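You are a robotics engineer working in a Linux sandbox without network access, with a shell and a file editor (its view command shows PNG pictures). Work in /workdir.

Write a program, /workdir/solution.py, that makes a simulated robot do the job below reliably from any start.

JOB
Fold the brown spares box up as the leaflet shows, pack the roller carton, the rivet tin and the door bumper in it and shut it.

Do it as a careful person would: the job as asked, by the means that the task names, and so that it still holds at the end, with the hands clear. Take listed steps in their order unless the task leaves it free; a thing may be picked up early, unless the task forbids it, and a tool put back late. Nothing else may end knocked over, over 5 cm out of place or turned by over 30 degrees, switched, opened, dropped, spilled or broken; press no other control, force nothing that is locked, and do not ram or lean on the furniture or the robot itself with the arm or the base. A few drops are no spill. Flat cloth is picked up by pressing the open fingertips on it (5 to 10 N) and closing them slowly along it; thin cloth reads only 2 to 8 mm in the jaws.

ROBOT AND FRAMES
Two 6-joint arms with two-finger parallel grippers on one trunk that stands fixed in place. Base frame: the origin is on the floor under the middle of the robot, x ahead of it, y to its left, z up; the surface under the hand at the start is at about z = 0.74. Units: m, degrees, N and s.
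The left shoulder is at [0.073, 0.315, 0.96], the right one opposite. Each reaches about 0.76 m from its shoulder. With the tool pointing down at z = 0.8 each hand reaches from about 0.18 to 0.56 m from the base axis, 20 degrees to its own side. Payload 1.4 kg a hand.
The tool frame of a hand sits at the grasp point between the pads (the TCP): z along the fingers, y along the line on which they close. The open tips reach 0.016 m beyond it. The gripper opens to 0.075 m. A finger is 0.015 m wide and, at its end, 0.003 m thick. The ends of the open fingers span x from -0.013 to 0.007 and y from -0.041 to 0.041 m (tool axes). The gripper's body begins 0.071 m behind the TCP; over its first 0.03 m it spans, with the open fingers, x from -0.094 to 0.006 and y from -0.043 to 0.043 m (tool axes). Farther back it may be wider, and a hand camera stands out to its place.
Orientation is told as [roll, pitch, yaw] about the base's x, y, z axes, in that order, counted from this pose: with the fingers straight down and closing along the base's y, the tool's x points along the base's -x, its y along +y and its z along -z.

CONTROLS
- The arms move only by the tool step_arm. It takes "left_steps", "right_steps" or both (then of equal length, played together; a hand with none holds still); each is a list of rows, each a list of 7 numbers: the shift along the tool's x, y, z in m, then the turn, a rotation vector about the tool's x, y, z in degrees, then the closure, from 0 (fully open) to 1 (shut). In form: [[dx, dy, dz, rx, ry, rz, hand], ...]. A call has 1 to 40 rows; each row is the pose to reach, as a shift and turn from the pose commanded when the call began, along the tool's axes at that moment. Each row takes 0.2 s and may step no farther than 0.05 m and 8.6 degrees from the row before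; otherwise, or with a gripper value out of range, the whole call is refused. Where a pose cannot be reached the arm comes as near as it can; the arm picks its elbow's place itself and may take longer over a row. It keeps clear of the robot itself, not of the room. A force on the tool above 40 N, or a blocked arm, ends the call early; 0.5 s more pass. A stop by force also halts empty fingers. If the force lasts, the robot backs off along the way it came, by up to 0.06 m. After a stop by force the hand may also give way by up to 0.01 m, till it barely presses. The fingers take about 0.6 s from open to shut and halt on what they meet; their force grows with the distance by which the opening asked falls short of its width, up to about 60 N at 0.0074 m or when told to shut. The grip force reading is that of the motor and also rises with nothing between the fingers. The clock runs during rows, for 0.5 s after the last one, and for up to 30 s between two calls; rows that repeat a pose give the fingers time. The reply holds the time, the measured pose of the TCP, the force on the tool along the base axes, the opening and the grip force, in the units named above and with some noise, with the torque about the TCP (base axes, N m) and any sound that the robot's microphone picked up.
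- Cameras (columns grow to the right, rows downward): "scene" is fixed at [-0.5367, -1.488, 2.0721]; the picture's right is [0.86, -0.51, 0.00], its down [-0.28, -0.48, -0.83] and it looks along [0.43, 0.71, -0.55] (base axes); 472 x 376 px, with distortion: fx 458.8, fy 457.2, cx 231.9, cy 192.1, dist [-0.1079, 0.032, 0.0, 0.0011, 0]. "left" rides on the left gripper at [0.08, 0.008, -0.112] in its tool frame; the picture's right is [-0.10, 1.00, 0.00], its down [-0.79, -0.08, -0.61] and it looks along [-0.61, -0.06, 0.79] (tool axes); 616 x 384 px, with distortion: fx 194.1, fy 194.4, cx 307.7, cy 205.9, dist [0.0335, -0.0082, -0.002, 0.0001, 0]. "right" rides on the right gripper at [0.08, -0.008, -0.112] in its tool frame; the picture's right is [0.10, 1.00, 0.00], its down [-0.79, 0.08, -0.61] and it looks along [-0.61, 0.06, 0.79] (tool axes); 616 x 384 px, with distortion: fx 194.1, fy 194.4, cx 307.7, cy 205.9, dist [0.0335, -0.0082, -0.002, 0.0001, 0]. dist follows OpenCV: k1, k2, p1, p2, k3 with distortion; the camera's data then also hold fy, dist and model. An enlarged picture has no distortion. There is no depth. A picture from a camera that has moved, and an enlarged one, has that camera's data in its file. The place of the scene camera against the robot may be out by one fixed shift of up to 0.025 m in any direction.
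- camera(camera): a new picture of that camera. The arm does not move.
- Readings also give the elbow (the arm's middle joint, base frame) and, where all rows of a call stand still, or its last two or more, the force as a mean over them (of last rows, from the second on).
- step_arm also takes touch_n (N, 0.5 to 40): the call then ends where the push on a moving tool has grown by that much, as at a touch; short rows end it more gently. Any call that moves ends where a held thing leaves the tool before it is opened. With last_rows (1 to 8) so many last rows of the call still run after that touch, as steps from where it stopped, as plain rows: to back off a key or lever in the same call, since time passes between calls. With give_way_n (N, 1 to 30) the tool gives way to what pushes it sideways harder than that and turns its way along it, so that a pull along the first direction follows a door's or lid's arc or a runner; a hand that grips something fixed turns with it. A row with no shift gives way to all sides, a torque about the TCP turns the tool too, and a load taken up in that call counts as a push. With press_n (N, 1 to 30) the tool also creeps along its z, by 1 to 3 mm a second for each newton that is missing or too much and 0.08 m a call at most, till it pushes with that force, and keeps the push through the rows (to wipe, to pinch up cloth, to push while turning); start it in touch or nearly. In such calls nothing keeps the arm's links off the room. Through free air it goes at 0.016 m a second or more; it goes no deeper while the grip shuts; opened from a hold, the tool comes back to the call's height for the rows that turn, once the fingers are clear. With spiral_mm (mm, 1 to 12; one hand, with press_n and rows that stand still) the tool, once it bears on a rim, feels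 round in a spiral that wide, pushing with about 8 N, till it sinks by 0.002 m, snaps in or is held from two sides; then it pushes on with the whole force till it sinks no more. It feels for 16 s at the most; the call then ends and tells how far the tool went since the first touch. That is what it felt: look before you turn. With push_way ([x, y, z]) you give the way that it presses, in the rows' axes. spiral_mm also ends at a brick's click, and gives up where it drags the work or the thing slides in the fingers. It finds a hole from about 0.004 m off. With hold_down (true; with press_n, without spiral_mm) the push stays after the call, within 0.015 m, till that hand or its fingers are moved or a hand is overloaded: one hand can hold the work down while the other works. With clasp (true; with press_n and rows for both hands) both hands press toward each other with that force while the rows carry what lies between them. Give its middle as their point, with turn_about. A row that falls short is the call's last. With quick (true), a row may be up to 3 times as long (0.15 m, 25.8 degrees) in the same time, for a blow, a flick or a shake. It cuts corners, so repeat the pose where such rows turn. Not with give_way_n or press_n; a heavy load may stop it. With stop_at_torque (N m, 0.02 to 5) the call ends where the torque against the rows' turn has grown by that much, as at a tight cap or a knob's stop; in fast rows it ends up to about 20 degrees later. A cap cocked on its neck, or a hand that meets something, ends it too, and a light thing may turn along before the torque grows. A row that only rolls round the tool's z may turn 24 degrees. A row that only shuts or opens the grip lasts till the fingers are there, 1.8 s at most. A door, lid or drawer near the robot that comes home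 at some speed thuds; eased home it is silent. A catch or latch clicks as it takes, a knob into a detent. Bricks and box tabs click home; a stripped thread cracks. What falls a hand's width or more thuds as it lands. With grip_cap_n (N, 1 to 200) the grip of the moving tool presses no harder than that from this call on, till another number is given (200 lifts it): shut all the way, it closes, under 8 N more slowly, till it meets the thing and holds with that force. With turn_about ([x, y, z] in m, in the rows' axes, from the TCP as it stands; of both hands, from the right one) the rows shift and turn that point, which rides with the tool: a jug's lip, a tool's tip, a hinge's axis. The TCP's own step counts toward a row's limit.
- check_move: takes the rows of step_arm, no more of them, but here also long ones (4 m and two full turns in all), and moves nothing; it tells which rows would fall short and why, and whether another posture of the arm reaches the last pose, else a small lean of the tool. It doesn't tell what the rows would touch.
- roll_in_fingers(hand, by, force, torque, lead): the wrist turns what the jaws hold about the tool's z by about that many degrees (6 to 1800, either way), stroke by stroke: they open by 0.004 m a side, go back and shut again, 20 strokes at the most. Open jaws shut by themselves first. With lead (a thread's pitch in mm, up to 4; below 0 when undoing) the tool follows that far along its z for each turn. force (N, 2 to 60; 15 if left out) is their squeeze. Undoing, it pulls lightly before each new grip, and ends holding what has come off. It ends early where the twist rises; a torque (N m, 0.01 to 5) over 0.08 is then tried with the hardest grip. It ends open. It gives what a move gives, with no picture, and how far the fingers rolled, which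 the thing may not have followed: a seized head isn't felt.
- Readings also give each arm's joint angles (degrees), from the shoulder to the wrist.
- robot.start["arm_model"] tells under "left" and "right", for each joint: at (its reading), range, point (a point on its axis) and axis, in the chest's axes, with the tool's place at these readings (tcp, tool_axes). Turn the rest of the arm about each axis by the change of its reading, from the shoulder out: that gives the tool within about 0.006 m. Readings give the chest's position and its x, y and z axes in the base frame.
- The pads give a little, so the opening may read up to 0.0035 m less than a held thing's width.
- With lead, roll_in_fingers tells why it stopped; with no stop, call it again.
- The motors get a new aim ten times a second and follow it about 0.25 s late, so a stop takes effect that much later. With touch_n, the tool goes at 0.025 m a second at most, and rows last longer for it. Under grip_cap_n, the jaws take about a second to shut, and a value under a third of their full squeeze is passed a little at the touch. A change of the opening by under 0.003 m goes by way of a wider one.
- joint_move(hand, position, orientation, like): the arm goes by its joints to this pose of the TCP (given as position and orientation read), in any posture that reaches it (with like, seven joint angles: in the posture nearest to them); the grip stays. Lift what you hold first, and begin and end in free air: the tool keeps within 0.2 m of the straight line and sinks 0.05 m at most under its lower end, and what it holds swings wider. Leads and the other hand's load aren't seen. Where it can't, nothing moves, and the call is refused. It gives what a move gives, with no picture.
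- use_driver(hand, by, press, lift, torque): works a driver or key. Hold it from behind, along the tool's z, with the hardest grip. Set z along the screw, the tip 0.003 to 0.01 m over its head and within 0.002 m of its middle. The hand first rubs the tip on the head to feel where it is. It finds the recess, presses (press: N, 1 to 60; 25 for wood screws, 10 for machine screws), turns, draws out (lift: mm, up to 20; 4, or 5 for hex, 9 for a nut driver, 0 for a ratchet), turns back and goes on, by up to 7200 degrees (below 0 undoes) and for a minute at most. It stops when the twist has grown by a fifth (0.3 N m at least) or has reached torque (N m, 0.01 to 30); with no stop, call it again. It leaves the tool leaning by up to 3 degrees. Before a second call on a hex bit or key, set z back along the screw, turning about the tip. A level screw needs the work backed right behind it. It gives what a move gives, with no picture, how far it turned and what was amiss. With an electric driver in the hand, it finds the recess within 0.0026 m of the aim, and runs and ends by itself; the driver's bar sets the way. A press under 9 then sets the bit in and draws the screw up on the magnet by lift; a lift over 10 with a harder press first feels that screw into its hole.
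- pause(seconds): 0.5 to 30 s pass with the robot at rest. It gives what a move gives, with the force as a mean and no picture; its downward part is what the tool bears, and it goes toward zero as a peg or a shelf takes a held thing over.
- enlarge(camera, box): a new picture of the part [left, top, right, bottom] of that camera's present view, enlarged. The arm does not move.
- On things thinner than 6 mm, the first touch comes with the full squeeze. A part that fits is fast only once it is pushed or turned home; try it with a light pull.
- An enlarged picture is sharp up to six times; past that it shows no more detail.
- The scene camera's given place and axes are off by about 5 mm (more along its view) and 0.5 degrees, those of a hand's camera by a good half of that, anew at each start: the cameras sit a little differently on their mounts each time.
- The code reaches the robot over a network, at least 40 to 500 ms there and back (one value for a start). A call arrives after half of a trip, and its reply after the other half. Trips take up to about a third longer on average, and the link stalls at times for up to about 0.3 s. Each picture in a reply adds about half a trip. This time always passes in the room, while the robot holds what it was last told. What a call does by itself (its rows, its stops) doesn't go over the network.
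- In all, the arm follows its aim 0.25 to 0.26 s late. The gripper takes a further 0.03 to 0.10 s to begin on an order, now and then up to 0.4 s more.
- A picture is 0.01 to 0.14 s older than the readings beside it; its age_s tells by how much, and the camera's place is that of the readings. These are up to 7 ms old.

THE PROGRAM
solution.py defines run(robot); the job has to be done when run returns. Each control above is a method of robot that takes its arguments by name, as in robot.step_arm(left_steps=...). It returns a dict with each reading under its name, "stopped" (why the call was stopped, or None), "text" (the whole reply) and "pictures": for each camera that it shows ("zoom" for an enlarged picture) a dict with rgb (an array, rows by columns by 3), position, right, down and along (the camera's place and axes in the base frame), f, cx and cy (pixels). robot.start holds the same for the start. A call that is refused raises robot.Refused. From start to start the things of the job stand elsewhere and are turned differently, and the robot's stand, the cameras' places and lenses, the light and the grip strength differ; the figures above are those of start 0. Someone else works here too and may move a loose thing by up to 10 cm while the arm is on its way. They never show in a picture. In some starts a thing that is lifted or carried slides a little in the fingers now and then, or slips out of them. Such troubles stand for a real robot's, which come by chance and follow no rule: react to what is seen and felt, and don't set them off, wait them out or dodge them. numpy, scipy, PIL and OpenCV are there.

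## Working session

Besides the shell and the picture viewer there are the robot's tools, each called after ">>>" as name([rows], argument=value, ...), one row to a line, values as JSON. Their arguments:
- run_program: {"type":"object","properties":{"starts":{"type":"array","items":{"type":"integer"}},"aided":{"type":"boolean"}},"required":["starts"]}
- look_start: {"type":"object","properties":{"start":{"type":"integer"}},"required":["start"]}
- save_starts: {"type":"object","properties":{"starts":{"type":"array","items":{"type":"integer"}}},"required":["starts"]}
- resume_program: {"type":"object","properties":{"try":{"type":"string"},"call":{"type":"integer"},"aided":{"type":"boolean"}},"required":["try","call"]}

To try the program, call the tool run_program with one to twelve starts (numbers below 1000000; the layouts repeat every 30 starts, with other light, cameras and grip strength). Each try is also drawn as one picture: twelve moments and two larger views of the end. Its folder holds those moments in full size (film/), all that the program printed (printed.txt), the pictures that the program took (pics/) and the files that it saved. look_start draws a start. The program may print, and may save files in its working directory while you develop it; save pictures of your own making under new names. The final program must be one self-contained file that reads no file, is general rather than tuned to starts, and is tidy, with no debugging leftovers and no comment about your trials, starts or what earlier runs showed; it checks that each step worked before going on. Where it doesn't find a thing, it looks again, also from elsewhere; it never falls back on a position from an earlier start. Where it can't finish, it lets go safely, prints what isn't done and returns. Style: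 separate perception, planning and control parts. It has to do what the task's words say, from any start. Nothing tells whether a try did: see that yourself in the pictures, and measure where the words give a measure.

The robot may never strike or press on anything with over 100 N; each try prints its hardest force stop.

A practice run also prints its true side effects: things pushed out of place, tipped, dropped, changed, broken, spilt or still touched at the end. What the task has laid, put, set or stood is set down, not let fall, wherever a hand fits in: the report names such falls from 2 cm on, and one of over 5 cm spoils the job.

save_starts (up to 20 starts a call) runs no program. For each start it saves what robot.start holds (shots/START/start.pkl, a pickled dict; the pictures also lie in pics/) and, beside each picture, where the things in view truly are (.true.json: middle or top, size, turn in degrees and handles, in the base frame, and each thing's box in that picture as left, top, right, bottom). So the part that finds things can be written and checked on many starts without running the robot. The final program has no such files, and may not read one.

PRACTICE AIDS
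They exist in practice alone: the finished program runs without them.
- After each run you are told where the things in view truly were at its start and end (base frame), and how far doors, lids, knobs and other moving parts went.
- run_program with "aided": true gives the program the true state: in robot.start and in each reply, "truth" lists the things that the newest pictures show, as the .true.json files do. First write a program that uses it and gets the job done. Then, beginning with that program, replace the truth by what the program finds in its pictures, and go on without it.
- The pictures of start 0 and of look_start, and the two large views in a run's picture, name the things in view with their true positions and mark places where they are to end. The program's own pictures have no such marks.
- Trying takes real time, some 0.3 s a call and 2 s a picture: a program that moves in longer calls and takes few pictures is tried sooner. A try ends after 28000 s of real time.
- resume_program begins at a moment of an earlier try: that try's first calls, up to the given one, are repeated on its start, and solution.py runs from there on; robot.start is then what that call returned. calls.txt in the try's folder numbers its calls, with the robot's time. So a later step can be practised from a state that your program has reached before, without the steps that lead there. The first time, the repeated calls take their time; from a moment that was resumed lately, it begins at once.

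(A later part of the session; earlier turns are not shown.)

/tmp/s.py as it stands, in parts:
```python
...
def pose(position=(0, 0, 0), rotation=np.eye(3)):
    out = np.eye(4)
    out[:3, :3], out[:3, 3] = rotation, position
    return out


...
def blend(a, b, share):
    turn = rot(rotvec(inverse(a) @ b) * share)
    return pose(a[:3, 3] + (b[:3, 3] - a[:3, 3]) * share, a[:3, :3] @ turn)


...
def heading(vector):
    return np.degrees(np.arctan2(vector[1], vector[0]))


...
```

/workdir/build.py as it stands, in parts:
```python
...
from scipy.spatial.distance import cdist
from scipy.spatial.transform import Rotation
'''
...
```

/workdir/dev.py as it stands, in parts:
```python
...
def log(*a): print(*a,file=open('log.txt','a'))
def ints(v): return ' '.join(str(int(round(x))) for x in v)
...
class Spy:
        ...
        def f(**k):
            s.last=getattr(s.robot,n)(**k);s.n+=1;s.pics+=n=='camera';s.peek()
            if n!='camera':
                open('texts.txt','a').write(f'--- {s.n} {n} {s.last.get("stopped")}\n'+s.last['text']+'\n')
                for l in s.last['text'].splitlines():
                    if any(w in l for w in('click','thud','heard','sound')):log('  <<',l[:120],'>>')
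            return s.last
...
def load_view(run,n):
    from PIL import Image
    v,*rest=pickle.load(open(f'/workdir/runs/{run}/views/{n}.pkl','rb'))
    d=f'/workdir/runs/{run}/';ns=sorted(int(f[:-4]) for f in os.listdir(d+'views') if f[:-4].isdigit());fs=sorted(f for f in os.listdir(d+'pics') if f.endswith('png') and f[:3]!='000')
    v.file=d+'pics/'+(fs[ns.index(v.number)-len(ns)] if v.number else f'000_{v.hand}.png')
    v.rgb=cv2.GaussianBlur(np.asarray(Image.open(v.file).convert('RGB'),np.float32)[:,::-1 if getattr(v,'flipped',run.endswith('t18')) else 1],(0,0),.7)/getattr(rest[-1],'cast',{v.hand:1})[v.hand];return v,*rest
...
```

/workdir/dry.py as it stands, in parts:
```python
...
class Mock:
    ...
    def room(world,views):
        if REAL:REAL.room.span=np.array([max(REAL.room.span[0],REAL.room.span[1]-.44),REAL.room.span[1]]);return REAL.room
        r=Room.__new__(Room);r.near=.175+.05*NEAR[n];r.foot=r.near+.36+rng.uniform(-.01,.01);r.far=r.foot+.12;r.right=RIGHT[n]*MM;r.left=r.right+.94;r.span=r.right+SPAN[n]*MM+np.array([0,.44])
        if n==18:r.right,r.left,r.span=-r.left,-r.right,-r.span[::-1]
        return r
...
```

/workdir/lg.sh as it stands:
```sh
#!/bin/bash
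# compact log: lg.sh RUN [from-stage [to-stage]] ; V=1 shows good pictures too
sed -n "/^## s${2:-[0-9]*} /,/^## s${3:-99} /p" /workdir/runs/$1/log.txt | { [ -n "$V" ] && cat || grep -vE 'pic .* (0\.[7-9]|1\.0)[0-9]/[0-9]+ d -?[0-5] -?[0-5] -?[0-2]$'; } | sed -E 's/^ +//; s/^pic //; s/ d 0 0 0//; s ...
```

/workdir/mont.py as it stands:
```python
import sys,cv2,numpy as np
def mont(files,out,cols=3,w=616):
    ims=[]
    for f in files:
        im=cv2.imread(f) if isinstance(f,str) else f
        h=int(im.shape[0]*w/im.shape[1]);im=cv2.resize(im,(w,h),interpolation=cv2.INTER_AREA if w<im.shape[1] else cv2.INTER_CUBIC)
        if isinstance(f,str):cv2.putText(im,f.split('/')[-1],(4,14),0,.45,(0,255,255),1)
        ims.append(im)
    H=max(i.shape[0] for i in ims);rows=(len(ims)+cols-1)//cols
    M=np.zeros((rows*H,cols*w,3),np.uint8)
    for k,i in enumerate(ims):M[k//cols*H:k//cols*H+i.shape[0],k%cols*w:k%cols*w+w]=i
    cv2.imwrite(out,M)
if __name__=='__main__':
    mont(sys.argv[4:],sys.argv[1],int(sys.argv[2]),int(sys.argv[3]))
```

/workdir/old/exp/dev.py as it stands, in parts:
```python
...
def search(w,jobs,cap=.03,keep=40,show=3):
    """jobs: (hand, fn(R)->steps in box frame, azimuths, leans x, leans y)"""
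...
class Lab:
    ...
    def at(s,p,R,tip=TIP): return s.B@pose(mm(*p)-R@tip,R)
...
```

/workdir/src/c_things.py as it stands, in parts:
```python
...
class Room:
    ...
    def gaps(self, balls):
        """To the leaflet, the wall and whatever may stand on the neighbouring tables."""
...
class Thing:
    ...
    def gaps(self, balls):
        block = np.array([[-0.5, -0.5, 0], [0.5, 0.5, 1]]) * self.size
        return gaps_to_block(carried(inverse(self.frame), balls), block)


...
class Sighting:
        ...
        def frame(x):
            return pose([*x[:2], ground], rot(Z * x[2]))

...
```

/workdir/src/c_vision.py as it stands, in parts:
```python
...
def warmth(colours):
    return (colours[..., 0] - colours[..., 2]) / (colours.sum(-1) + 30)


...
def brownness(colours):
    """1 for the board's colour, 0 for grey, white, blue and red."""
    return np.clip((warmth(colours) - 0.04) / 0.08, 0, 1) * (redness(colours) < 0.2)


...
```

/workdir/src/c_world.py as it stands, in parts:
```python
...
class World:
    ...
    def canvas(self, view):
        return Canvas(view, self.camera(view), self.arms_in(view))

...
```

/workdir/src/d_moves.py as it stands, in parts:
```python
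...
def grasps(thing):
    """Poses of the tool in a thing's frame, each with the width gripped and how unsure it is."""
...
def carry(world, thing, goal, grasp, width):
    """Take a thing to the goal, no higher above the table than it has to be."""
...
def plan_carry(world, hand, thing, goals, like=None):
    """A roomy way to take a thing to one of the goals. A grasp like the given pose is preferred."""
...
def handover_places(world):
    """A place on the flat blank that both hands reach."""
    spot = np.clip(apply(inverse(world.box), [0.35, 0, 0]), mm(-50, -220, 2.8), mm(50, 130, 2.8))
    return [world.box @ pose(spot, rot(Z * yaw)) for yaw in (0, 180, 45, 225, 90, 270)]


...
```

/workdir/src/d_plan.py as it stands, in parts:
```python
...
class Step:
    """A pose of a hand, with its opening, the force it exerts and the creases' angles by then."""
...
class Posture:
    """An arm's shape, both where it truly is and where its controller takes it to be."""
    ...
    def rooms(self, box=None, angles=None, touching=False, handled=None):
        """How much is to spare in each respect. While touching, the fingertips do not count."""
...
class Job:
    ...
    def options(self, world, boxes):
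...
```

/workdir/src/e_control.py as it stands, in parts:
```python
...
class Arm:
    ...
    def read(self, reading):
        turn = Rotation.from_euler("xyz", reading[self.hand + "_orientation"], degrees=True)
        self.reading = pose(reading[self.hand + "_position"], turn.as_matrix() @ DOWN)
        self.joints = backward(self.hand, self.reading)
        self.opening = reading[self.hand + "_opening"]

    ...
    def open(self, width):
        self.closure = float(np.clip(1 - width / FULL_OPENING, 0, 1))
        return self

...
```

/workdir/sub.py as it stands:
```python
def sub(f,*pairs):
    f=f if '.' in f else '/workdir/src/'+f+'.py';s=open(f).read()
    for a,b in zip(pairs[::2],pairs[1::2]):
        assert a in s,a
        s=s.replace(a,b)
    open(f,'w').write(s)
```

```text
truly, parts that move: brown spares box right front ear turns from 90 (shut) to 0 (open) degrees: -0 at the start, -7.8 to 133.8 on the way, 89.6 at the end; brown spares box front wall turns from 90 (shut) to 0 (open) degrees: -0 at the start, -0.3 to 94.2 on the way, 89.6 at the end; brown spares box wall top turns from 90 (shut) to 0 (open) degrees: -0 at the start, -0 to 95.8 on the way, 82.8 at the end; brown spares box inner wall turns from 90 (shut) to 0 (open) degrees: -0 at the start, -0 to 101.9 on the way, 97.4 at the end; brown spares box right side turns from 90 (shut) to 0 (open) degrees: -0 at the start, -0 to 138.5 on the way, 89.7 at the end; brown spares box right back ear turns from 90 (shut) to 0 (open) degrees: 0 at the start, -7.8 to 150.9 on the way, 89.8 at the end; brown spares box back wall turns from 90 (shut) to 0 (open) degrees: -0 at the start, -1.4 to 90.5 on the way, 87.8 at the end; brown spares box right lid wing turns from 90 (shut) to 0 (open) degrees: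 0 at the start, 0 to 147.2 on the way, 88.1 at the end
finished 1051.9 front=90/-1 top=80/-1 inner=99/-1 back=91/-1 lid=85/-1 flap=86/-1 side+=87/-1 front ear+=83/-1 back ear+=87/-1 wing+=87/-1 side-=88/-1 front ear-=83/-1 back ear-=86/-1 wing-=84/-1

start 134: the program ran to its end; ended at 873 s after 332 calls; force stops 0; side effects: none; picture: runs/084_start134/film.png
truly, at the start (base frame, m): brown spares box middle [0.346, -0.064, 0.741], turned -168.0 degrees; roller carton middle [0.268, 0.272, 0.751], turned -161.0 degrees; brown spares box inside top [0.347, -0.065, 0.743], turned -168.0 degrees; rivet tin middle [0.545, 0.264, 0.75], turned -122.0 degrees; door bumper middle [0.304, -0.447, 0.75], turned -24.0 degrees; brown spares box right back ear middle [0.252, -0.188, 0.741], turned to 0.0 degrees (shut 90.0, open 0.0); brown spares box back wall middle [0.367, -0.165, 0.741], turned to -0.0 degrees (shut 90.0, open 0.0); brown spares box inner wall middle [0.314, 0.096, 0.741], turned to -0.0 degrees (shut 90.0, open 0.0); brown spares box wall top middle [0.32, 0.067, 0.741], turned to -0.0 degrees (shut 90.0, open 0.0); brown spares box right side middle [0.231, -0.087, 0.741], turned to 0.0 degrees (shut 90.0, open 0.0); brown spares box right lid wing middle [0.283, -0.286, 0.741], turned to 0.0 degrees (shut 90.0, open 0.0); brown spares box front wall middle [0.326, 0.038, 0.741], turned to -0.0 degrees (shut 90.0, open 0.0); brown spares box right front ear middle [0.21, 0.013, 0.741], turned to -0.0 degrees (shut 90.0, open 0.0); brown spares box lid middle [0.387, -0.261, 0.741], turned to 0.0 degrees (shut 90.0, open 0.0); brown spares box left back ear middle [0.483, -0.14, 0.741], turned to 0.0 degrees (shut 90.0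, open 0.0); brown spares box left front ear middle [0.441, 0.061, 0.741], turned to -0.0 degrees (shut 90.0, open 0.0)
truly, at the end (base frame, m): brown spares box wall top middle [0.366, 0.161, 0.795], turned to 80.7 degrees (shut 90.0, open 0.0); brown spares box front wall middle [0.366, 0.164, 0.768], turned to 89.5 degrees (shut 90.0, open 0.0); brown spares box inner wall middle [0.366, 0.157, 0.769], turned to 98.4 degrees (shut 90.0, open 0.0); brown spares box lid flap middle [0.366, 0.153, 0.766], turned to 87.4 degrees (shut 90.0, open 0.0); brown spares box lid middle [0.369, 0.082, 0.791], turned to 92.8 degrees (shut 90.0, open 0.0); brown spares box right lid wing middle [0.282, 0.081, 0.771], turned to 88.1 degrees (shut 90.0, open 0.0); brown spares box right side middle [0.278, 0.083, 0.768], turned to 89.6 degrees (shut 90.0, open 0.0); brown spares box left side middle [0.461, 0.091, 0.768], turned to 89.6 degrees (shut 90.0, open 0.0); brown spares box back wall middle [0.373, 0.011, 0.768], turned to 89.8 degrees (shut 90.0, open 0.0); leaflet middle [0.605, -0.095, 0.885], turned -91.0 degrees; grey care caddy middle [0.355, 0.591, 0.756], turned -90.0 degrees
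truly, parts that move: brown spares box right back ear turns from 90 (shut) to 0 (open) degrees: 0 at the start, -6.2 to 150.9 on the way, 89.6 at the end; brown spares box back wall turns from 90 (shut) to 0 (open) degrees: -0 at the start, -1.6 to 90.5 on the way, 89.8 at the end; brown spares box inner wall turns from 90 (shut) to 0 (open) degrees: -0 at the start, -0 to 101.3 on the way, 98.4 at the end; brown spares box wall top turns from 90 (shut) to 0 (open) degrees: -0 at the start, -0 to 96.2 on the way, 80.7 at the end; brown spares box right side turns from 90 (shut) to 0 (open) degrees: 0 at the start, 0 to 137.7 on the way, 89.6 at the end; brown spares box right lid wing turns from 90 (shut) to 0 (open) degrees: 0 at the start, 0 to 146.1 on the way, 88.1 at the end; brown spares box front wall turns from 90 (shut) to 0 (open) degrees: -0 at the start, -0.2 to 94.6 on the way, 89.5 at the end; brown spares box right front ear turns from 90 (shut) to 0 (open) degrees: -0 at the start, -6.2 to 134.8 on the way, 89.6 at the end
finished 850.7 front=89/-1 top=82/-1 inner=93/-1 back=90/-1 lid=86/-1 flap=86/-1 side+=87/-1 front ear+=84/-1 back ear+=85/-1 wing+=85/-1 side-=88/-1 front ear-=84/-1 back ear-=84/-1 wing-=83/-1

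start 135: the program ran to its end; ended at 995 s after 329 calls; force stops 0; side effects: none; picture: runs/084_start135/film.png
truly, at the start (base frame, m): brown spares box middle [0.422, 0.076, 0.741], turned 167.0 degrees; roller carton middle [0.478, 0.392, 0.751], turned 85.0 degrees; brown spares box inside top [0.421, 0.074, 0.743], turned 167.0 degrees; rivet tin middle [0.345, 0.332, 0.75], turned 168.0 degrees; door bumper middle [0.299, -0.29, 0.75], turned 61.0 degrees; brown spares box right back ear middle [0.284, 0.002, 0.741], turned to 0.0 degrees (shut 90.0, open 0.0); brown spares box right front ear middle [0.329, 0.202, 0.741], turned to -0.0 degrees (shut 90.0, open 0.0); brown spares box right lid wing middle [0.273, -0.1, 0.741], turned to 0.0 degrees (shut 90.0, open 0.0); brown spares box back wall middle [0.399, -0.025, 0.741], turned to -0.0 degrees (shut 90.0, open 0.0); brown spares box lid middle [0.378, -0.12, 0.741], turned to 0.0 degrees (shut 90.0, open 0.0); brown spares box right side middle [0.306, 0.102, 0.741], turned to 0.0 degrees (shut 90.0, open 0.0); brown spares box wall top middle [0.451, 0.206, 0.741], turned to -0.0 degrees (shut 90.0, open 0.0); brown spares box inner wall middle [0.457, 0.235, 0.741], turned to -0.0 degrees (shut 90.0, open 0.0); brown spares box front wall middle [0.444, 0.177, 0.741], turned to -0.0 degrees (shut 90.0, open 0.0); brown spares box lid flap middle [0.358, -0.212, 0.741], turned to 0.0 degrees (shut 90.0, open 0.0); brown spares box left lid wing middle [0.482, -0.147, 0.741], turned to 0.0 degrees (shut 90.0, open 0.0)
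truly, at the end (base frame, m): brown spares box wall top middle [0.369, 0.152, 0.795], turned to 79.9 degrees (shut 90.0, open 0.0); brown spares box front wall middle [0.369, 0.155, 0.768], turned to 89.6 degrees (shut 90.0, open 0.0); brown spares box inner wall middle [0.369, 0.148, 0.77], turned to 99.2 degrees (shut 90.0, open 0.0); brown spares box lid flap middle [0.369, 0.144, 0.766], turned to 87.1 degrees (shut 90.0, open 0.0); brown spares box lid middle [0.37, 0.073, 0.791], turned to 93.0 degrees (shut 90.0, open 0.0); brown spares box right lid wing middle [0.282, 0.074, 0.771], turned to 88.1 degrees (shut 90.0, open 0.0); brown spares box right side middle [0.278, 0.077, 0.768], turned to 89.6 degrees (shut 90.0, open 0.0); brown spares box left side middle [0.462, 0.079, 0.768], turned to 89.6 degrees (shut 90.0, open 0.0); brown spares box back wall middle [0.371, 0.001, 0.768], turned to 89.7 degrees (shut 90.0, open 0.0); strike plunger middle [0.325, -0.595, 0.745], turned -87.0 degrees; drive hub middle [0.328, -0.645, 0.748], turned -95.0 degrees; detent block middle [0.395, -0.67, 0.747], turned -86.0 degrees
truly, parts that move: brown spares box right back ear turns from 90 (shut) to 0 (open) degrees: 0 at the start, -2.8 to 151.1 on the way, 89.6 at the end; brown spares box right front ear turns from 90 (shut) to 0 (open) degrees: -0 at the start, -2.8 to 134.4 on the way, 89.6 at the end; brown spares box right lid wing turns from 90 (shut) to 0 (open) degrees: 0 at the start, 0 to 146.9 on the way, 88.1 at the end; brown spares box back wall turns from 90 (shut) to 0 (open) degrees: -0 at the start, -0.7 to 90.5 on the way, 89.7 at the end; brown spares box lid turns from 90 (shut) to 0 (open) degrees: 0 at the start, -1.9 to 93 on the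 way, 93 at the end; brown spares box right side turns from 90 (shut) to 0 (open) degrees: 0 at the start, 0 to 135.9 on the way, 89.6 at the end; brown spares box wall top turns from 90 (shut) to 0 (open) degrees: -0 at the start, -0 to 97.1 on the way, 79.9 at the end; brown spares box inner wall turns from 90 (shut) to 0 (open) degrees: -0 at the start, -0 to 101.5 on the way, 99.2 at the end
finished 968.6 front=89/-1 top=75/-1 inner=100/-1 back=98/-1 lid=80/-1 flap=84/-1 side+=87/-1 front ear+=84/-1 back ear+=85/-1 wing+=86/-1 side-=87/-1 front ear-=83/-1 back ear-=86/-1 wing-=83/-1

start 136: the program ran to its end; ended at 956 s after 327 calls; force stops 0; side effects: none; picture: runs/084_start136/film.png
truly, at the start (base frame, m): brown spares box middle [0.43, -0.068, 0.741], turned 171.0 degrees; roller carton middle [0.306, 0.211, 0.751], turned 154.0 degrees; brown spares box inside top [0.43, -0.069, 0.743], turned 171.0 degrees; rivet tin middle [0.503, 0.262, 0.75], turned 134.0 degrees; door bumper middle [0.293, -0.453, 0.75], turned 180.0 degrees; brown spares box back wall middle [0.414, -0.17, 0.741], turned to -0.0 degrees (shut 90.0, open 0.0); brown spares box right back ear middle [0.298, -0.151, 0.741], turned to 0.0 degrees (shut 90.0, open 0.0); brown spares box lid middle [0.399, -0.267, 0.741], turned to 0.0 degrees (shut 90.0, open 0.0); brown spares box right lid wing middle [0.293, -0.253, 0.741], turned to 0.0 degrees (shut 90.0, open 0.0); brown spares box right side middle [0.313, -0.05, 0.741], turned to 0.0 degrees (shut 90.0, open 0.0); brown spares box right front ear middle [0.329, 0.052, 0.741], turned to -0.0 degrees (shut 90.0, open 0.0); brown spares box left back ear middle [0.531, -0.187, 0.741], turned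 to 0.0 degrees (shut 90.0, open 0.0); brown spares box left lid wing middle [0.505, -0.286, 0.741], turned to 0.0 degrees (shut 90.0, open 0.0); brown spares box lid flap middle [0.385, -0.359, 0.741], turned to 0.0 degrees (shut 90.0, open 0.0); brown spares box left side middle [0.547, -0.086, 0.741], turned to 0.0 degrees (shut 90.0, open 0.0); brown spares box front wall middle [0.446, 0.034, 0.741], turned to -0.0 degrees (shut 90.0, open 0.0)
truly, at the end (base frame, m): brown spares box wall top middle [0.378, 0.153, 0.795], turned to 80.2 degrees (shut 90.0, open 0.0); brown spares box front wall middle [0.378, 0.156, 0.768], turned to 89.6 degrees (shut 90.0, open 0.0); brown spares box inner wall middle [0.378, 0.149, 0.77], turned to 98.9 degrees (shut 90.0, open 0.0); brown spares box lid flap middle [0.378, 0.145, 0.766], turned to 85.0 degrees (shut 90.0, open 0.0); brown spares box lid middle [0.379, 0.073, 0.791], turned to 94.8 degrees (shut 90.0, open 0.0); brown spares box right side middle [0.288, 0.078, 0.768], turned to 89.7 degrees (shut 90.0, open 0.0); brown spares box right lid wing middle [0.292, 0.073, 0.771], turned to 88.1 degrees (shut 90.0, open 0.0); brown spares box left side middle [0.471, 0.081, 0.768], turned to 89.7 degrees (shut 90.0, open 0.0); brown spares box back wall middle [0.381, 0.002, 0.768], turned to 87.8 degrees (shut 90.0, open 0.0); grey care caddy middle [0.405, 0.541, 0.756], turned -90.0 degrees; leaflet middle [0.663, -0.156, 0.885], turned -90.0 degrees
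truly, parts that move: brown spares box back wall turns from 90 (shut) to 0 (open) degrees: -0 at the start, -1.6 to 90.5 on the way, 87.8 at the end; brown spares box right back ear turns from 90 (shut) to 0 (open) degrees: 0 at the start, -6.3 to 150.6 on the way, 89.8 at the end; brown spares box lid turns from 90 (shut) to 0 (open) degrees: 0 at the start, -2.5 to 94.8 on the way, 94.8 at the end; brown spares box right lid wing turns from 90 (shut) to 0 (open) degrees: 0 at the start, 0 to 147.7 on the way, 88.1 at the end; brown spares box right side turns from 90 (shut) to 0 (open) degrees: 0 at the start, 0 to 137.7 on the way, 89.7 at the end; brown spares box right front ear turns from 90 (shut) to 0 (open) degrees: -0 at the start, -6.4 to 134.1 on the way, 89.6 at the end; brown spares box left back ear turns from 90 (shut) to 0 (open) degrees: 0 at the start, -2.9 to 150.1 on the way, 89.8 at the end; brown spares box left lid wing turns from 90 (shut) to 0 (open) degrees: 0 at the start, 0 to 131.5 on the way, 88.1 at the end
finished 927.1 front=89/-1 top=86/-1 inner=86/-1 back=91/-1 lid=96/-1 flap=86/-1 side+=87/-1 front ear+=84/-1 back ear+=85/-1 wing+=87/-1 side-=87/-1 front ear-=84/-1 back ear-=85/-1 wing-=85/-1

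start 137: the program ran to its end; ended at 996 s after 370 calls; force stops 0; side effects: none; picture: runs/084_start137/film.png
truly, at the start (base frame, m): brown spares box middle [0.416, -0.154, 0.741], turned 163.0 degrees; roller carton middle [0.281, 0.073, 0.751], turned 54.0 degrees; brown spares box inside top [0.415, -0.155, 0.743], turned 163.0 degrees; rivet tin middle [0.369, 0.146, 0.75], turned 2.0 degrees; door bumper middle [0.327, -0.58, 0.75], turned 71.0 degrees; brown spares box right front ear middle [0.333, -0.021, 0.741], turned to -0.0 degrees (shut 90.0, open 0.0); brown spares box right lid wing middle [0.254, -0.318, 0.741], turned to 0.0 degrees (shut 90.0, open 0.0); brown spares box right back ear middle [0.273, -0.217, 0.741], turned to 0.0 degrees (shut 90.0, open 0.0); brown spares box right side middle [0.303, -0.119, 0.741], turned to 0.0 degrees (shut 90.0, open 0.0); brown spares box lid middle [0.357, -0.346, 0.741], turned to 0.0 degrees (shut 90.0, open 0.0); brown spares box back wall middle [0.386, -0.252, 0.741], turned to -0.0 degrees (shut 90.0, open 0.0); brown spares box front wall middle [0.446, -0.055, 0.741], turned to -0.0 degrees (shut 90.0, open 0.0); brown spares box lid flap middle [0.33, -0.435, 0.741], turned to 0.0 degrees (shut 90.0, open 0.0); brown spares box wall top middle [0.455, -0.026, 0.741], turned to -0.0 degrees (shut 90.0, open 0.0); brown spares box inner wall middle [0.463, 0.002, 0.741], turned to -0.0 degrees (shut 90.0, open 0.0); brown spares box left lid wing middle [0.459, -0.381, 0.741], turned to 0.0 degrees (shut 90.0, open 0.0)
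truly, at the end (base frame, m): brown spares box wall top middle [0.359, 0.148, 0.795], turned to 82.0 degrees (shut 90.0, open 0.0); brown spares box front wall middle [0.359, 0.152, 0.768], turned to 89.5 degrees (shut 90.0, open 0.0); brown spares box inner wall middle [0.359, 0.145, 0.769], turned to 97.2 degrees (shut 90.0, open 0.0); brown spares box lid flap middle [0.359, 0.14, 0.766], turned to 85.4 degrees (shut 90.0, open 0.0); brown spares box lid middle [0.361, 0.068, 0.791], turned to 94.5 degrees (shut 90.0, open 0.0); brown spares box right side middle [0.269, 0.073, 0.768], turned to 89.7 degrees (shut 90.0, open 0.0); brown spares box right lid wing middle [0.273, 0.068, 0.771], turned to 88.1 degrees (shut 90.0, open 0.0); brown spares box left side middle [0.453, 0.077, 0.768], turned to 89.7 degrees (shut 90.0, open 0.0); grey care caddy middle [0.405, 0.491, 0.756], turned -90.0 degrees; leaflet middle [0.652, -0.199, 0.885], turned -90.0 degrees; brown spares box back wall middle [0.363, -0.003, 0.768], turned to 88.2 degrees (shut 90.0, open 0.0)
truly, parts that move: brown spares box right front ear turns from 90 (shut) to 0 (open) degrees: -0 at the start, -3.1 to 134.1 on the way, 89.6 at the end; brown spares box right lid wing turns from 90 (shut) to 0 (open) degrees: 0 at the start, 0 to 148.7 on the way, 88.1 at the end; brown spares box right back ear turns from 90 (shut) to 0 (open) degrees: 0 at the start, -3.1 to 151 on the way, 90.3 at the end; brown spares box right side turns from 90 (shut) to 0 (open) degrees: 0 at the start, 0 to 136.1 on the way, 89.7 at the end; brown spares box lid turns from 90 (shut) to 0 (open) degrees: 0 at the start, -2 to 94.5 on the way, 94.5 at the end; brown spares box back wall turns from 90 (shut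) to 0 (open) degrees: -0 at the start, -1.6 to 90.5 on the way, 88.2 at the end; brown spares box front wall turns from 90 (shut) to 0 (open) degrees: -0 at the start, -0.2 to 94.8 on the way, 89.5 at the end; brown spares box lid flap turns from 90 (shut) to 0 (open) degrees: 0 at the start, -3.4 to 101.6 on the way, 85.4 at the end
finished 975.6 front=89/-1 top=82/-1 inner=95/-1 back=98/-1 lid=86/-1 flap=83/-1 side+=87/-1 front ear+=83/-1 back ear+=86/-1 wing+=87/-1 side-=87/-1 front ear-=82/-1 back ear-=86/-1 wing-=84/-1

start 139: the program ran to its end; ended at 1060 s after 362 calls; force stops 0; side effects: none; picture: runs/084_start139/film.png
truly, at the start (base frame, m): brown spares box middle [0.35, -0.069, 0.741], turned -171.0 degrees; roller carton middle [0.329, 0.247, 0.751], turned -17.0 degrees; brown spares box inside top [0.351, -0.07, 0.743], turned -171.0 degrees; rivet tin middle [0.232, 0.195, 0.75], turned 20.0 degrees; door bumper middle [0.36, -0.476, 0.75], turned -64.0 degrees; brown spares box wall top middle [0.329, 0.063, 0.741], turned to -0.0 degrees (shut 90.0, open 0.0); brown spares box back wall middle [0.367, -0.171, 0.741], turned to -0.0 degrees (shut 90.0, open 0.0); brown spares box inner wall middle [0.324, 0.092, 0.741], turned to -0.0 degrees (shut 90.0, open 0.0); brown spares box front wall middle [0.334, 0.033, 0.741], turned to -0.0 degrees (shut 90.0, open 0.0); brown spares box lid middle [0.383, -0.267, 0.741], turned to 0.0 degrees (shut 90.0, open 0.0); brown spares box right back ear middle [0.25, -0.189, 0.741], turned to 0.0 degrees (shut 90.0, open 0.0); brown spares box left front ear middle [0.451, 0.051, 0.741], turned to -0.0 degrees (shut 90.0, open 0.0); brown spares box left back ear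 middle [0.483, -0.151, 0.741], turned to 0.0 degrees (shut 90.0, open 0.0); brown spares box right front ear middle [0.218, 0.014, 0.741], turned to -0.0 degrees (shut 90.0, open 0.0); brown spares box right side middle [0.234, -0.088, 0.741], turned to 0.0 degrees (shut 90.0, open 0.0); brown spares box right lid wing middle [0.277, -0.288, 0.741], turned to 0.0 degrees (shut 90.0, open 0.0)
truly, at the end (base frame, m): brown spares box wall top middle [0.376, 0.15, 0.795], turned to 82.2 degrees (shut 90.0, open 0.0); brown spares box front wall middle [0.376, 0.153, 0.768], turned to 89.5 degrees (shut 90.0, open 0.0); brown spares box inner wall middle [0.376, 0.146, 0.769], turned to 97.0 degrees (shut 90.0, open 0.0); brown spares box lid flap middle [0.376, 0.142, 0.766], turned to 85.1 degrees (shut 90.0, open 0.0); brown spares box lid middle [0.376, 0.07, 0.791], turned to 94.7 degrees (shut 90.0, open 0.0); brown spares box right side middle [0.284, 0.077, 0.768], turned to 89.7 degrees (shut 90.0, open 0.0); brown spares box right lid wing middle [0.288, 0.072, 0.771], turned to 88.1 degrees (shut 90.0, open 0.0); brown spares box left side middle [0.467, 0.076, 0.768], turned to 89.7 degrees (shut 90.0, open 0.0); grey care caddy middle [0.355, 0.541, 0.756], turned -90.0 degrees; brown spares box back wall middle [0.375, -0.001, 0.768], turned to 88.0 degrees (shut 90.0, open 0.0); leaflet middle [0.618, -0.086, 0.885], turned -90.0 degrees
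truly, parts that move: brown spares box wall top turns from 90 (shut) to 0 (open) degrees: -0 at the start, -0 to 97.1 on the way, 82.2 at the end; brown spares box back wall turns from 90 (shut) to 0 (open) degrees: -0 at the start, -1.1 to 90.5 on the way, 88 at the end; brown spares box inner wall turns from 90 (shut) to 0 (open) degrees: -0 at the start, -0 to 100.8 on the way, 97 at the end; brown spares box front wall turns from 90 (shut) to 0 (open) degrees: -0 at the start, -0.2 to 94.6 on the way, 89.5 at the end; brown spares box lid turns from 90 (shut) to 0 (open) degrees: 0 at the start, -2.3 to 94.7 on the way, 94.7 at the end; brown spares box right back ear turns from 90 (shut) to 0 (open) degrees: 0 at the start, -1.7 to 152 on the way, 90 at the end; brown spares box left front ear turns from 90 (shut) to 0 (open) degrees: -0 at the start, -4.4 to 134.2 on the way, 89.6 at the end; brown spares box left back ear turns from 90 (shut) to 0 (open) degrees: 0 at the start, -4.4 to 149.5 on the way, 90 at the end
packing the rivet tin: a move was cut short (left hand out of reach, approached as far as the arm can: row 3 (row 3: the arm would meet the robot's body; short by 0.005 m and 0.0 degrees))
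finished 1034.4 front=89/-1 top=71/-1 inner=103/-1 back=92/-1 lid=96/-1 flap=86/-1 side+=88/-1 front ear+=84/-1 back ear+=86/-1 wing+=86/-1 side-=88/-1 front ear-=84/-1 back ear-=86/-1 wing-=84/-1

start 143: the program ran to its end; ended at 990 s after 339 calls; force stops 0; side effects: none; picture: runs/084_start143/film.png
truly, at the start (base frame, m): brown spares box middle [0.317, -0.162, 0.741], turned -161.0 degrees; roller carton middle [0.335, 0.123, 0.751], turned -13.0 degrees; brown spares box inside top [0.318, -0.163, 0.743], turned -161.0 degrees; rivet tin middle [0.28, 0.221, 0.75], turned 109.0 degrees; door bumper middle [0.308, -0.559, 0.75], turned 65.0 degrees; brown spares box inner wall middle [0.264, -0.008, 0.741], turned to -0.0 degrees (shut 90.0, open 0.0); brown spares box back wall middle [0.351, -0.259, 0.741], turned to -0.0 degrees (shut 90.0, open 0.0); brown spares box right back ear middle [0.24, -0.297, 0.741], turned to 0.0 degrees (shut 90.0, open 0.0); brown spares box wall top middle [0.274, -0.036, 0.741], turned to -0.0 degrees (shut 90.0, open 0.0); brown spares box right lid wing middle [0.284, -0.39, 0.741], turned to 0.0 degrees (shut 90.0, open 0.0); brown spares box lid middle [0.384, -0.352, 0.741], turned to 0.0 degrees (shut 90.0, open 0.0); brown spares box front wall middle [0.283, -0.064, 0.741], turned to -0.0 degrees (shut 90.0, open 0.0); brown spares box right side middle [0.206, -0.201, 0.741], turned to -0.0 degrees (shut 90.0, open 0.0); brown spares box left front ear middle [0.395, -0.026, 0.741], turned to -0.0 degrees (shut 90.0, open 0.0); brown spares box left back ear middle [0.463, -0.22, 0.741], turned to 0.0 degrees (shut 90.0, open 0.0); brown spares box right front ear middle [0.172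, -0.104, 0.741], turned to -0.0 degrees (shut 90.0, open 0.0)
truly, at the end (base frame, m): brown spares box wall top middle [0.371, 0.146, 0.795], turned to 81.2 degrees (shut 90.0, open 0.0); brown spares box front wall middle [0.371, 0.15, 0.768], turned to 89.6 degrees (shut 90.0, open 0.0); brown spares box inner wall middle [0.371, 0.143, 0.769], turned to 98.1 degrees (shut 90.0, open 0.0); brown spares box lid flap middle [0.371, 0.138, 0.766], turned to 84.8 degrees (shut 90.0, open 0.0); brown spares box lid middle [0.371, 0.066, 0.791], turned to 94.7 degrees (shut 90.0, open 0.0); brown spares box right side middle [0.279, 0.073, 0.768], turned to 89.7 degrees (shut 90.0, open 0.0); brown spares box right lid wing middle [0.283, 0.069, 0.771], turned to 88.1 degrees (shut 90.0, open 0.0); grey care caddy middle [0.355, 0.491, 0.756], turned -90.0 degrees; brown spares box left side middle [0.462, 0.072, 0.768], turned to 89.7 degrees (shut 90.0, open 0.0); leaflet middle [0.6, -0.138, 0.885], turned -90.0 degrees; brown spares box back wall middle [0.37, -0.005, 0.768], turned to 87.9 degrees (shut 90.0, open 0.0)
truly, parts that move: brown spares box inner wall turns from 90 (shut) to 0 (open) degrees: -0 at the start, -0 to 101.1 on the way, 98.1 at the end; brown spares box back wall turns from 90 (shut) to 0 (open) degrees: -0 at the start, -2.4 to 90.5 on the way, 87.9 at the end; brown spares box right back ear turns from 90 (shut) to 0 (open) degrees: 0 at the start, -2.5 to 150.9 on the way, 90 at the end; brown spares box wall top turns from 90 (shut) to 0 (open) degrees: -0 at the start, -0 to 97.1 on the way, 81.2 at the end; brown spares box right lid wing turns from 90 (shut) to 0 (open) degrees: 0 at the start, 0 to 148.7 on the way, 88.1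 at the end; brown spares box lid turns from 90 (shut) to 0 (open) degrees: 0 at the start, -2.2 to 94.7 on the way, 94.7 at the end; brown spares box front wall turns from 90 (shut) to 0 (open) degrees: -0 at the start, -0.3 to 94.4 on the way, 89.6 at the end; brown spares box right side turns from 90 (shut) to 0 (open) degrees: -0 at the start, -0 to 135.7 on the way, 89.7 at the end
finished 966.5 front=90/-1 top=82/-1 inner=94/-1 back=93/-1 lid=98/-1 flap=86/-1 side+=87/-1 front ear+=84/-1 back ear+=86/-1 wing+=85/-1 side-=88/-1 front ear-=83/-1 back ear-=87/-1 wing-=85/-1
```

```bash
cd /workdir; sed -i 's/^from scipy.spatial.transform import Rotation$/&\nfrom scipy.stats import siegelslopes/' build.py; cat build.py | head -32; python build.py && python -c "import solution"; ./lg.sh 084_start148 1 | cut -c300-2000; ./lg.sh 084_start138 14 | cut -c1-1800; ./lg.sh 084_start139 15 15 | cut -c1-900; sed -n 56,166p src/c_things.py
```

```text
"""concatenates src/ into one self-contained file: python build.py [out]"""
import re,sys
HEAD='''"""Folds the brown spares box, packs three things in it and shuts it.

Parts, in this order: geometry and models, perception, planning, control, and the task itself.
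"""

import itertools
import re
from collections import namedtuple
from contextlib import suppress
from functools import partial

import cv2
import numpy as np
from scipy.optimize import least_squares
from scipy.spatial.distance import cdist
from scipy.spatial.transform import Rotation
from scipy.stats import siegelslopes
'''
parts=[]
for n in 'a_geometry b_arm c_vision c_world c_things d_plan d_moves e_control f_task'.split():
    out=[]
    for l in open(f'/workdir/src/{n}.py'):
        if '# build: drop' in l:continue
        if re.match(r'(import|from) ',l):assert l in HEAD,l;continue
        out.append(l)
    parts.append(''.join(out).strip('\n'))
text=HEAD+'\n'+'\n\n\n'.join(parts)+'\n';compile(text,'solution.py','exec')
open(sys.argv[1] if sys.argv[1:] else '/workdir/solution.py','w').write(text);print(text.count('\n'),'lines')
2511 lines
ssed; ;carton 507 206 ov 0.87 sh 0.87 None;tin 430 232 None;bumper 576 -476 ov 0.82 sh 0.87 None;# moving bumper aside 74 t162;!! moving bumper aside: no hand can take it; ;carton 505 206 ov 0.87 sh 0.87 None;tin 429 232 None;bumper 576 -474 ov 0.81 sh 0.86 None;# moving bumper aside 86 t186;!! moving bumper aside: no hand can take it; ;carton 506 206 ov 0.86 sh 0.86 None;tin 429 232 None;bumper 577 -474 ov 0.84 sh 0.88 None;!! STOPPED at 1 clear room for folding moving bumper aside;
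## s14 call 308;# packing carton 308 t803;311 l 0.00/0;313 l 0.00/24;carton 512 490 ov 0.95 sh 0.82 None;315 l 0.00/0;carton 521 489 ov 0.79 sh 0.84* None;317 l 0.00/0;319 l 0.00/0;carton 523 487 ov 0.77 sh 0.84* None;!! packing carton: grip missed; ;tin 408 442 ov 0.86 sh 0.86 None;bumper 372 391 ov 0.75 sh 0.89 None;carton 515 487 ov 0.81 sh 0.82 None;# packing carton 333 t872;336 l 0.00/0 d -1 0 -1;carton 516 491 ov 0.85 sh 0.85 None;carton 328 111 ov 0.72 sh 0.62 None;!! STOPPED at 14 pack carton packing roller carton;
## s15 call 313;# packing tin 313 t876;315 l 0.00/33 d -1 1 0;tin 226 197 None;!! packing tin: a move was cut short (left hand out of reach, approached as far as arm can: row 3 (row 3: arm would meet robot's body; short by 0.005 m and 0.0 degrees)); ;tin 226 195 None;bumper 371 276 ov 0.89 sh 0.92 None;# packing tin 327 t908;330 l 0.00/50;tin 227 197 None;tin 412 86 None
s16 call 334;# packing bumper 334 t941;bumper 371 279 None;bumper 369 37 None
s17 call 340;# shutting lid 340 t964;346 r 0.50/78 d -2 -1 0;lag lid did  5 1 3;lag flap did 1 1 -1;lag lid did  2 -2 4;359 l 0.59/134 d -1 -1 0;356 r 0.68/116 d 1 0 0;355 l 0.58/142 d 1 -1 0; back=92/-1 lid=96/-1;


class Thing:
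    """Something to pack. Its frame lies under its middle, with x along its longer side."""

    def __init__(self, name, size, slot, coloured, is_round=False):
        self.name, self.size, self.slot = name, mm(*size), mm(*slot, 0) + Z * BOARD
        self.coloured, self.is_round = coloured, is_round
        self.rests = [self.size] if is_round else [self.size, self.size[[0, 2, 1]]]
        self.frame, self.packed = None, False

    def corners(self, frame, size):
        """The corners of its coloured part; of a tin that is the lid."""
        if self.is_round:
            turns = np.arange(0, 360, 20)
            shape = [(cos(turn) / 2, sin(turn) / 2, z) for turn in turns for z in (0.8, 1)]
        else:
            shape = list(itertools.product((-0.5, 0.5), (-0.5, 0.5), (0, 1)))
        return apply(frame, np.array(shape) * size)

    def balls(self, frame):
        radius = min(self.size) / 2
        grid = np.array(list(itertools.product(np.linspace(-1, 1, 4), repeat=2)))
        if self.is_round:
            grid /= np.maximum(np.linalg.norm(grid, axis=1, keepdims=True), 1)
        return carried(frame, np.array([[x, y, z, radius] for x, y in grid * (self.size[:2] / 2 - 0.7 * radius)
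                                        for z in {radius, self.size[2] - radius}]))

    def likelihood(self, frame):
        """A place counts for more the nearer it is to where the thing was last."""
        return 1 if self.frame is None else np.interp(difference(self.frame, frame)[0], (0.03, 0.2), (1, 0.25))

    def in_slot(self, box):
        shift, turn = difference(box @ pose(self.slot), self.frame)
        return shift < 12 * MM and (self.is_round or abs(wrap(turn, 180)) < 20)

    def gaps(self, balls):
        block = np.array([[-0.5, -0.5, 0], [0.5, 0.5, 1]]) * self.size
        return gaps_to_block(carried(inverse(self.frame), balls), block)


def blue_or_label(canvas):
    blue = warmth(canvas.rgb) < -0.2
    beside = cv2.dilate(blue.astype(np.uint8), np.ones((61, 61), np.uint8)) > 0
    return [blue | beside & (np.abs(warmth(canvas.rgb)) < 0.045) & (canvas.light > 1.05)]


def red(canvas):
    return [redness(canvas.rgb) > 0.16]


def black(canvas):
    return [(canvas.light < level) & (np.abs(warmth(canvas.rgb)) < 0.12) for level in (0.45, 0.62)]


def things_to_pack():
    return [Thing("roller carton", (75, 48, 22), (-30, 16), blue_or_label),
            Thing("rivet tin", (46, 46, 20), (46, 18), red, is_round=True),
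            Thing("door bumper", (60, 26, 21), (0, -35), black)]


class Sighting:
    """Where a thing's shape fits a patch of its colour, and how well."""

    def __init__(self, world, canvas, thing, patch, unknown):
        evidence = np.where(patch, 1, np.where(unknown, 0, -1)).astype(np.float32)
        middle = canvas.on_level(np.argwhere(patch).mean(0)[::-1], TABLE_Z + 0.7 * min(thing.size))
        ground = world.ground(middle)

        def frame(x):
            return pose([*x[:2], ground], rot(Z * x[2]))

        def fit(size, yaw):
            score, x = climb(lambda x: canvas.total(evidence, [thing.corners(frame(x), size)]),
                             [*middle[:2], yaw], (6 * MM, 6 * MM, 16), 3)
            return score * (1 if size is thing.rests[0] else 0.86), frame(x), size

        fits = [fit(size, yaw) for size in thing.rests for yaw in range(0, 180, 180 if thing.is_round else 60)]
        _, self.frame, self.size = max(fits, key=lambda result: result[0])
        cover = canvas.cover([thing.corners(self.frame, self.size)]) > 0
        self.area = (cover & patch).sum()
        self.overlap = self.area / (cover & ~unknown | patch).sum()
        inside = canvas.view.shows(apply(canvas.back, thing.corners(self.frame, self.size))).mean()
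        self.shown = inside * self.area / max(cover.sum(), 1)

    @property
    def merit(self):
        return (self.overlap * self.shown) ** 4 * self.area ** 0.5


def sightings(world, canvas, thing):
    """The places on the table at which this view plainly shows the thing."""
    walls = canvas.cover([apply(world.box @ frame, PANEL_CORNERS[name])
                          for name, frame in fold(world.angles).items() if raised(name, frame)])
    unknown = ~canvas.open | (walls > 0)
    contours = []
    for mask in thing.coloured(canvas):
        mask = (mask & canvas.open).astype(np.uint8)
        for tidying in (cv2.MORPH_CLOSE, cv2.MORPH_OPEN):
            mask = cv2.morphologyEx(mask, tidying, np.ones((5, 5), np.uint8))
        contours += cv2.findContours(mask, cv2.RETR_EXTERNAL, cv2.CHAIN_APPROX_NONE)[0]
    for contour in contours:
        middle = canvas.on_level(contour[:, 0].mean(0), TABLE_Z + 0.7 * min(thing.size))
        if cv2.contourArea(contour) < 25 or not world.room.on_table(middle, 0):
            continue
        patch = cv2.drawContours(np.zeros_like(mask), [contour], 0, 1, cv2.FILLED) > 0
        usual = canvas.cover([thing.corners(pose([*middle[:2], TABLE_Z]), thing.rests[0])]).sum()
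        if 0.35 * usual < patch.sum() < 2 * usual:
            sighting = Sighting(world, canvas, thing, patch, unknown)
            if sighting.overlap > 0.68 and sighting.shown > 0.55:
                yield sighting
```

```bash
cd /workdir && cat > t_b2.py <<'E'
from t_mc import *
w=pickle.load(open('runs/084_start148/s1.pkl','rb'))[0];t=w.things[2];r=w.room;print(r.far,r.foot,ints(r.span*1000))
t.frame=pose([.576,-.475,.74],rot(Z*-45))
out=[]
for grasp,width,unsure in grasps(t):
    p=Posture.at(w,'right',Step(t.frame@grasp,min(width+.026,.075)));R=p.rooms(touching=True,handled=t);k=min(R,key=R.get);g=w.room.gaps(p.true)
    out.append((round(R[k]*1000),k,round(heading(-(t.frame@grasp)[:,0])),round(unsure*1000),round(R['joints']*1000),round(R['room']*1000),int(g.argmin()),ints(p.true[g.argmin()]*1000)))
for o in sorted(out)[::-1][:8]:print(o)
try:plan_carry(w,'right',t,handover_places(w))
except Trouble as e:print(e,w.chosen[1])
E
python t_b2.py; python - <<'E'
import sys;sys.path.insert(0,'/workdir')
import dev,os
fs=[dev.load_view('084_start138',n)[0] for n in (313,315,319)]+[dev.load_view('084_start138',max(int(f[:-4]) for f in os.listdir('runs/084_start138/views') if f[:-4].isdigit()))[0]]
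os.system('python mont.py pics/m.png 2 616 '+' '.join(v.file for v in fs))
E
```

```text
0.675 0.52 -378 69
(37, 'table', -45, 31, 59, 41, 45, '621 -495 848 14')
(31, 'room', -45, 19, 49, 31, 123, '632 -488 869 12')
(24, 'room', 45, 16, 25, 24, 45, '563 -416 847 14')
(22, 'room', -45, 6, 69, 22, 153, '572 -434 949 34')
(7, 'joints', -135, 10, 7, 9, 131, '640 -411 883 24')
(4, 'room', -45, 3, 13, 4, 154, '637 -477 958 34')
(1, 'joints', 45, 13, 1, 2, 154, '639 -487 949 34')
(-7, 'room', -45, 19, 11, -7, 154, '648 -440 953 34')
the hands have no room to work -0.003
```

View /workdir/pics/m.png

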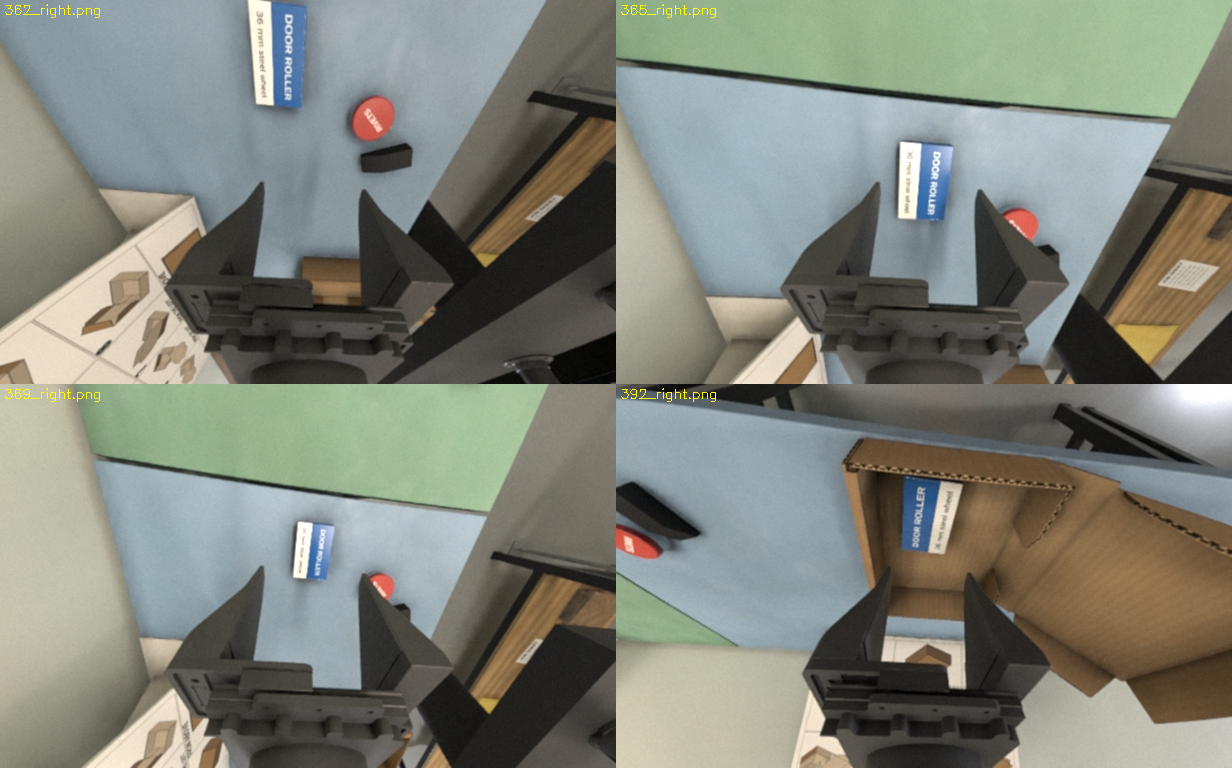

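```bash
cd /workdir && python - <<'E'
from sub import sub
sub('d_moves','''def carry(world, thing, goal, grasp, width):
    """Take a thing to the goal, no higher above the table than it has to be."""''','''def carry(world, thing, detour, goal, grasp, width):
    """Take a thing to the goal, no higher than it has to be. A detour bends the way towards the robot."""''',
'''    frames = [blend(thing.frame, goal, share) for share in np.linspace(0, 1, count)]
''','''    frames = [pose(-X * detour * sin(180 * share)) @ blend(thing.frame, goal, share)
              for share in np.linspace(0, 1, count)]
''','''    job = Job(hand, lambda option: carry(world, thing, *option[1:]), options[:20], thing)
''','''    ways = [(detour, *option[1:]) for detour in (0, 0.1) for option in options[:20]]
    job = Job(hand, lambda way: carry(world, thing, *way), ways, thing)
''')
E
python t_b2.py | tail -1 & cat > t_label.py <<'E'
from t_mc import *
import dev,os,re
for run in sorted(glob.glob('runs/08[24]_*')):
    run=run[5:];L=open(f'runs/{run}/log.txt').read();m=re.search(r'# packing the roller carton (\d+)',L)
    if not m:continue
    w=pickle.load(open(f'runs/{run}/s14.pkl','rb'))[0];n0=int(m.group(1));out=[]
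    for n in sorted(int(f[:-4]) for f in os.listdir(f'runs/{run}/views') if f[:-4].isdigit() and int(f[:-4])>n0)[:2]:
        v=dev.load_view(run,n)[0]
        if run.endswith('138'):v.rgb=v.rgb if getattr(v,'flipped',0) else v.rgb[:,::-1].copy()
        c=w.canvas(v);wa=warmth(c.rgb);blue=cv2.erode((wa<-.2).astype(np.uint8),np.ones((5,5),np.uint8));near=cv2.dilate(blue,np.ones((41,41),np.uint8))>0
        k=near&(c.light>1.15)&(wa<.11)&(wa>-.05)
        if k.sum()>50:out.append(f'w{ints(np.percentile(wa[k],[20,50,90])*1000)} l{np.median(c.light[k]):.2f}')
        b=(brownness(c.rgb)>.5)&c.open;p=c.open&~near&(c.light>1.05)&(wa>0)&(wa<.11)
    print(run,out,'board',ints(np.percentile(wa[b],[2,50])*1000),'paper',p.sum()>100 and (round(np.median(wa[p])*1000),round(float(np.median(c.light[p])),2)))
E
python t_label.py; wait; grep -n "def warmth" -A12 src/c_vision.py
```

```text
(-7, 'room', -45, 19, 11, -7, 154, '648 -440 953 34')
082_start122 ['w0 6 9 l1.57', 'w16 19 22 l1.34'] board 84 118 paper (22, 1.13)
082_start123 ['w16 24 28 l1.59', 'w16 24 28 l1.57'] board 94 121 paper (15, 1.2)
082_start124 ['w6 17 20 l1.69', 'w23 27 28 l1.26'] board 94 131 paper (9, 1.26)
082_start125 ['w14 22 63 l1.32', 'w23 27 30 l1.27'] board 92 132 paper (11, 1.35)
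082_start126 ['w12 18 21 l1.56', 'w27 31 33 l1.24'] board 99 140 paper (12, 1.27)
082_start127 ['w18 26 29 l1.60', 'w29 32 34 l1.29'] board 99 139 paper (16, 1.34)
082_start128 ['w5 11 14 l1.66', 'w21 24 29 l1.39'] board 88 130 paper (17, 1.34)
082_start129 ['w10 16 26 l1.50', 'w20 24 30 l1.37'] board 92 129 paper (7, 1.25)
082_start130 ['w4 9 14 l1.55', 'w26 30 35 l1.43'] board 100 139 paper (12, 1.29)
082_start150 ['w8 15 17 l1.54', 'w26 29 31 l1.27'] board 96 134 paper (9, 1.24)
082_start151 ['w6 12 16 l1.57', 'w20 23 25 l1.26'] board 87 126 paper (17, 1.14)
084_start131 ['w11 17 21 l1.73', 'w20 23 28 l1.48'] board 88 130 paper (13, 1.36)
084_start132 ['w12 20 23 l1.81', 'w26 30 32 l1.36'] board 91 134 paper (13, 1.39)
084_start133 ['w7 14 17 l1.66', 'w20 25 31 l1.44'] board 87 126 paper (8, 1.31)
084_start134 ['w14 23 27 l1.69', 'w16 24 27 l1.68'] board 84 143 paper (21, 1.25)
084_start135 ['w3 9 13 l1.61', 'w17 21 25 l1.39'] board 94 132 paper (12, 1.19)
084_start136 ['w10 17 20 l1.69', 'w27 31 34 l1.30'] board 91 131 paper (14, 1.48)
084_start137 ['w5 13 16 l1.70', 'w14 20 25 l1.49'] board 84 123 paper (24, 1.43)
084_start138 ['w-20 -5 23 l1.45', 'w6 11 21 l1.59'] board 81 163 paper (30, 1.39)
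084_start139 ['w22 29 32 l1.61', 'w28 33 38 l1.43'] board 93 144 paper (24, 1.44)
084_start143 ['w-8 -2 3 l1.76', 'w4 8 13 l1.50'] board 85 118 paper (14, 1.43)
084_start209 ['w0 5 8 l1.71', 'w12 16 21 l1.45'] board 84 121 paper (17, 1.41)
61:def warmth(colours):
62-    return (colours[..., 0] - colours[..., 2]) / (colours.sum(-1) + 30)
63-
64-
65-def redness(colours):
66-    return (colours[..., 0] - colours[..., 1]) / (colours.sum(-1) + 30)
67-
68-
69-def brownness(colours):
70-    """1 for the board's colour, 0 for grey, white, blue and red."""
71-    return np.clip((warmth(colours) - 0.04) / 0.08, 0, 1) * (redness(colours) < 0.2)
72-
73-
```

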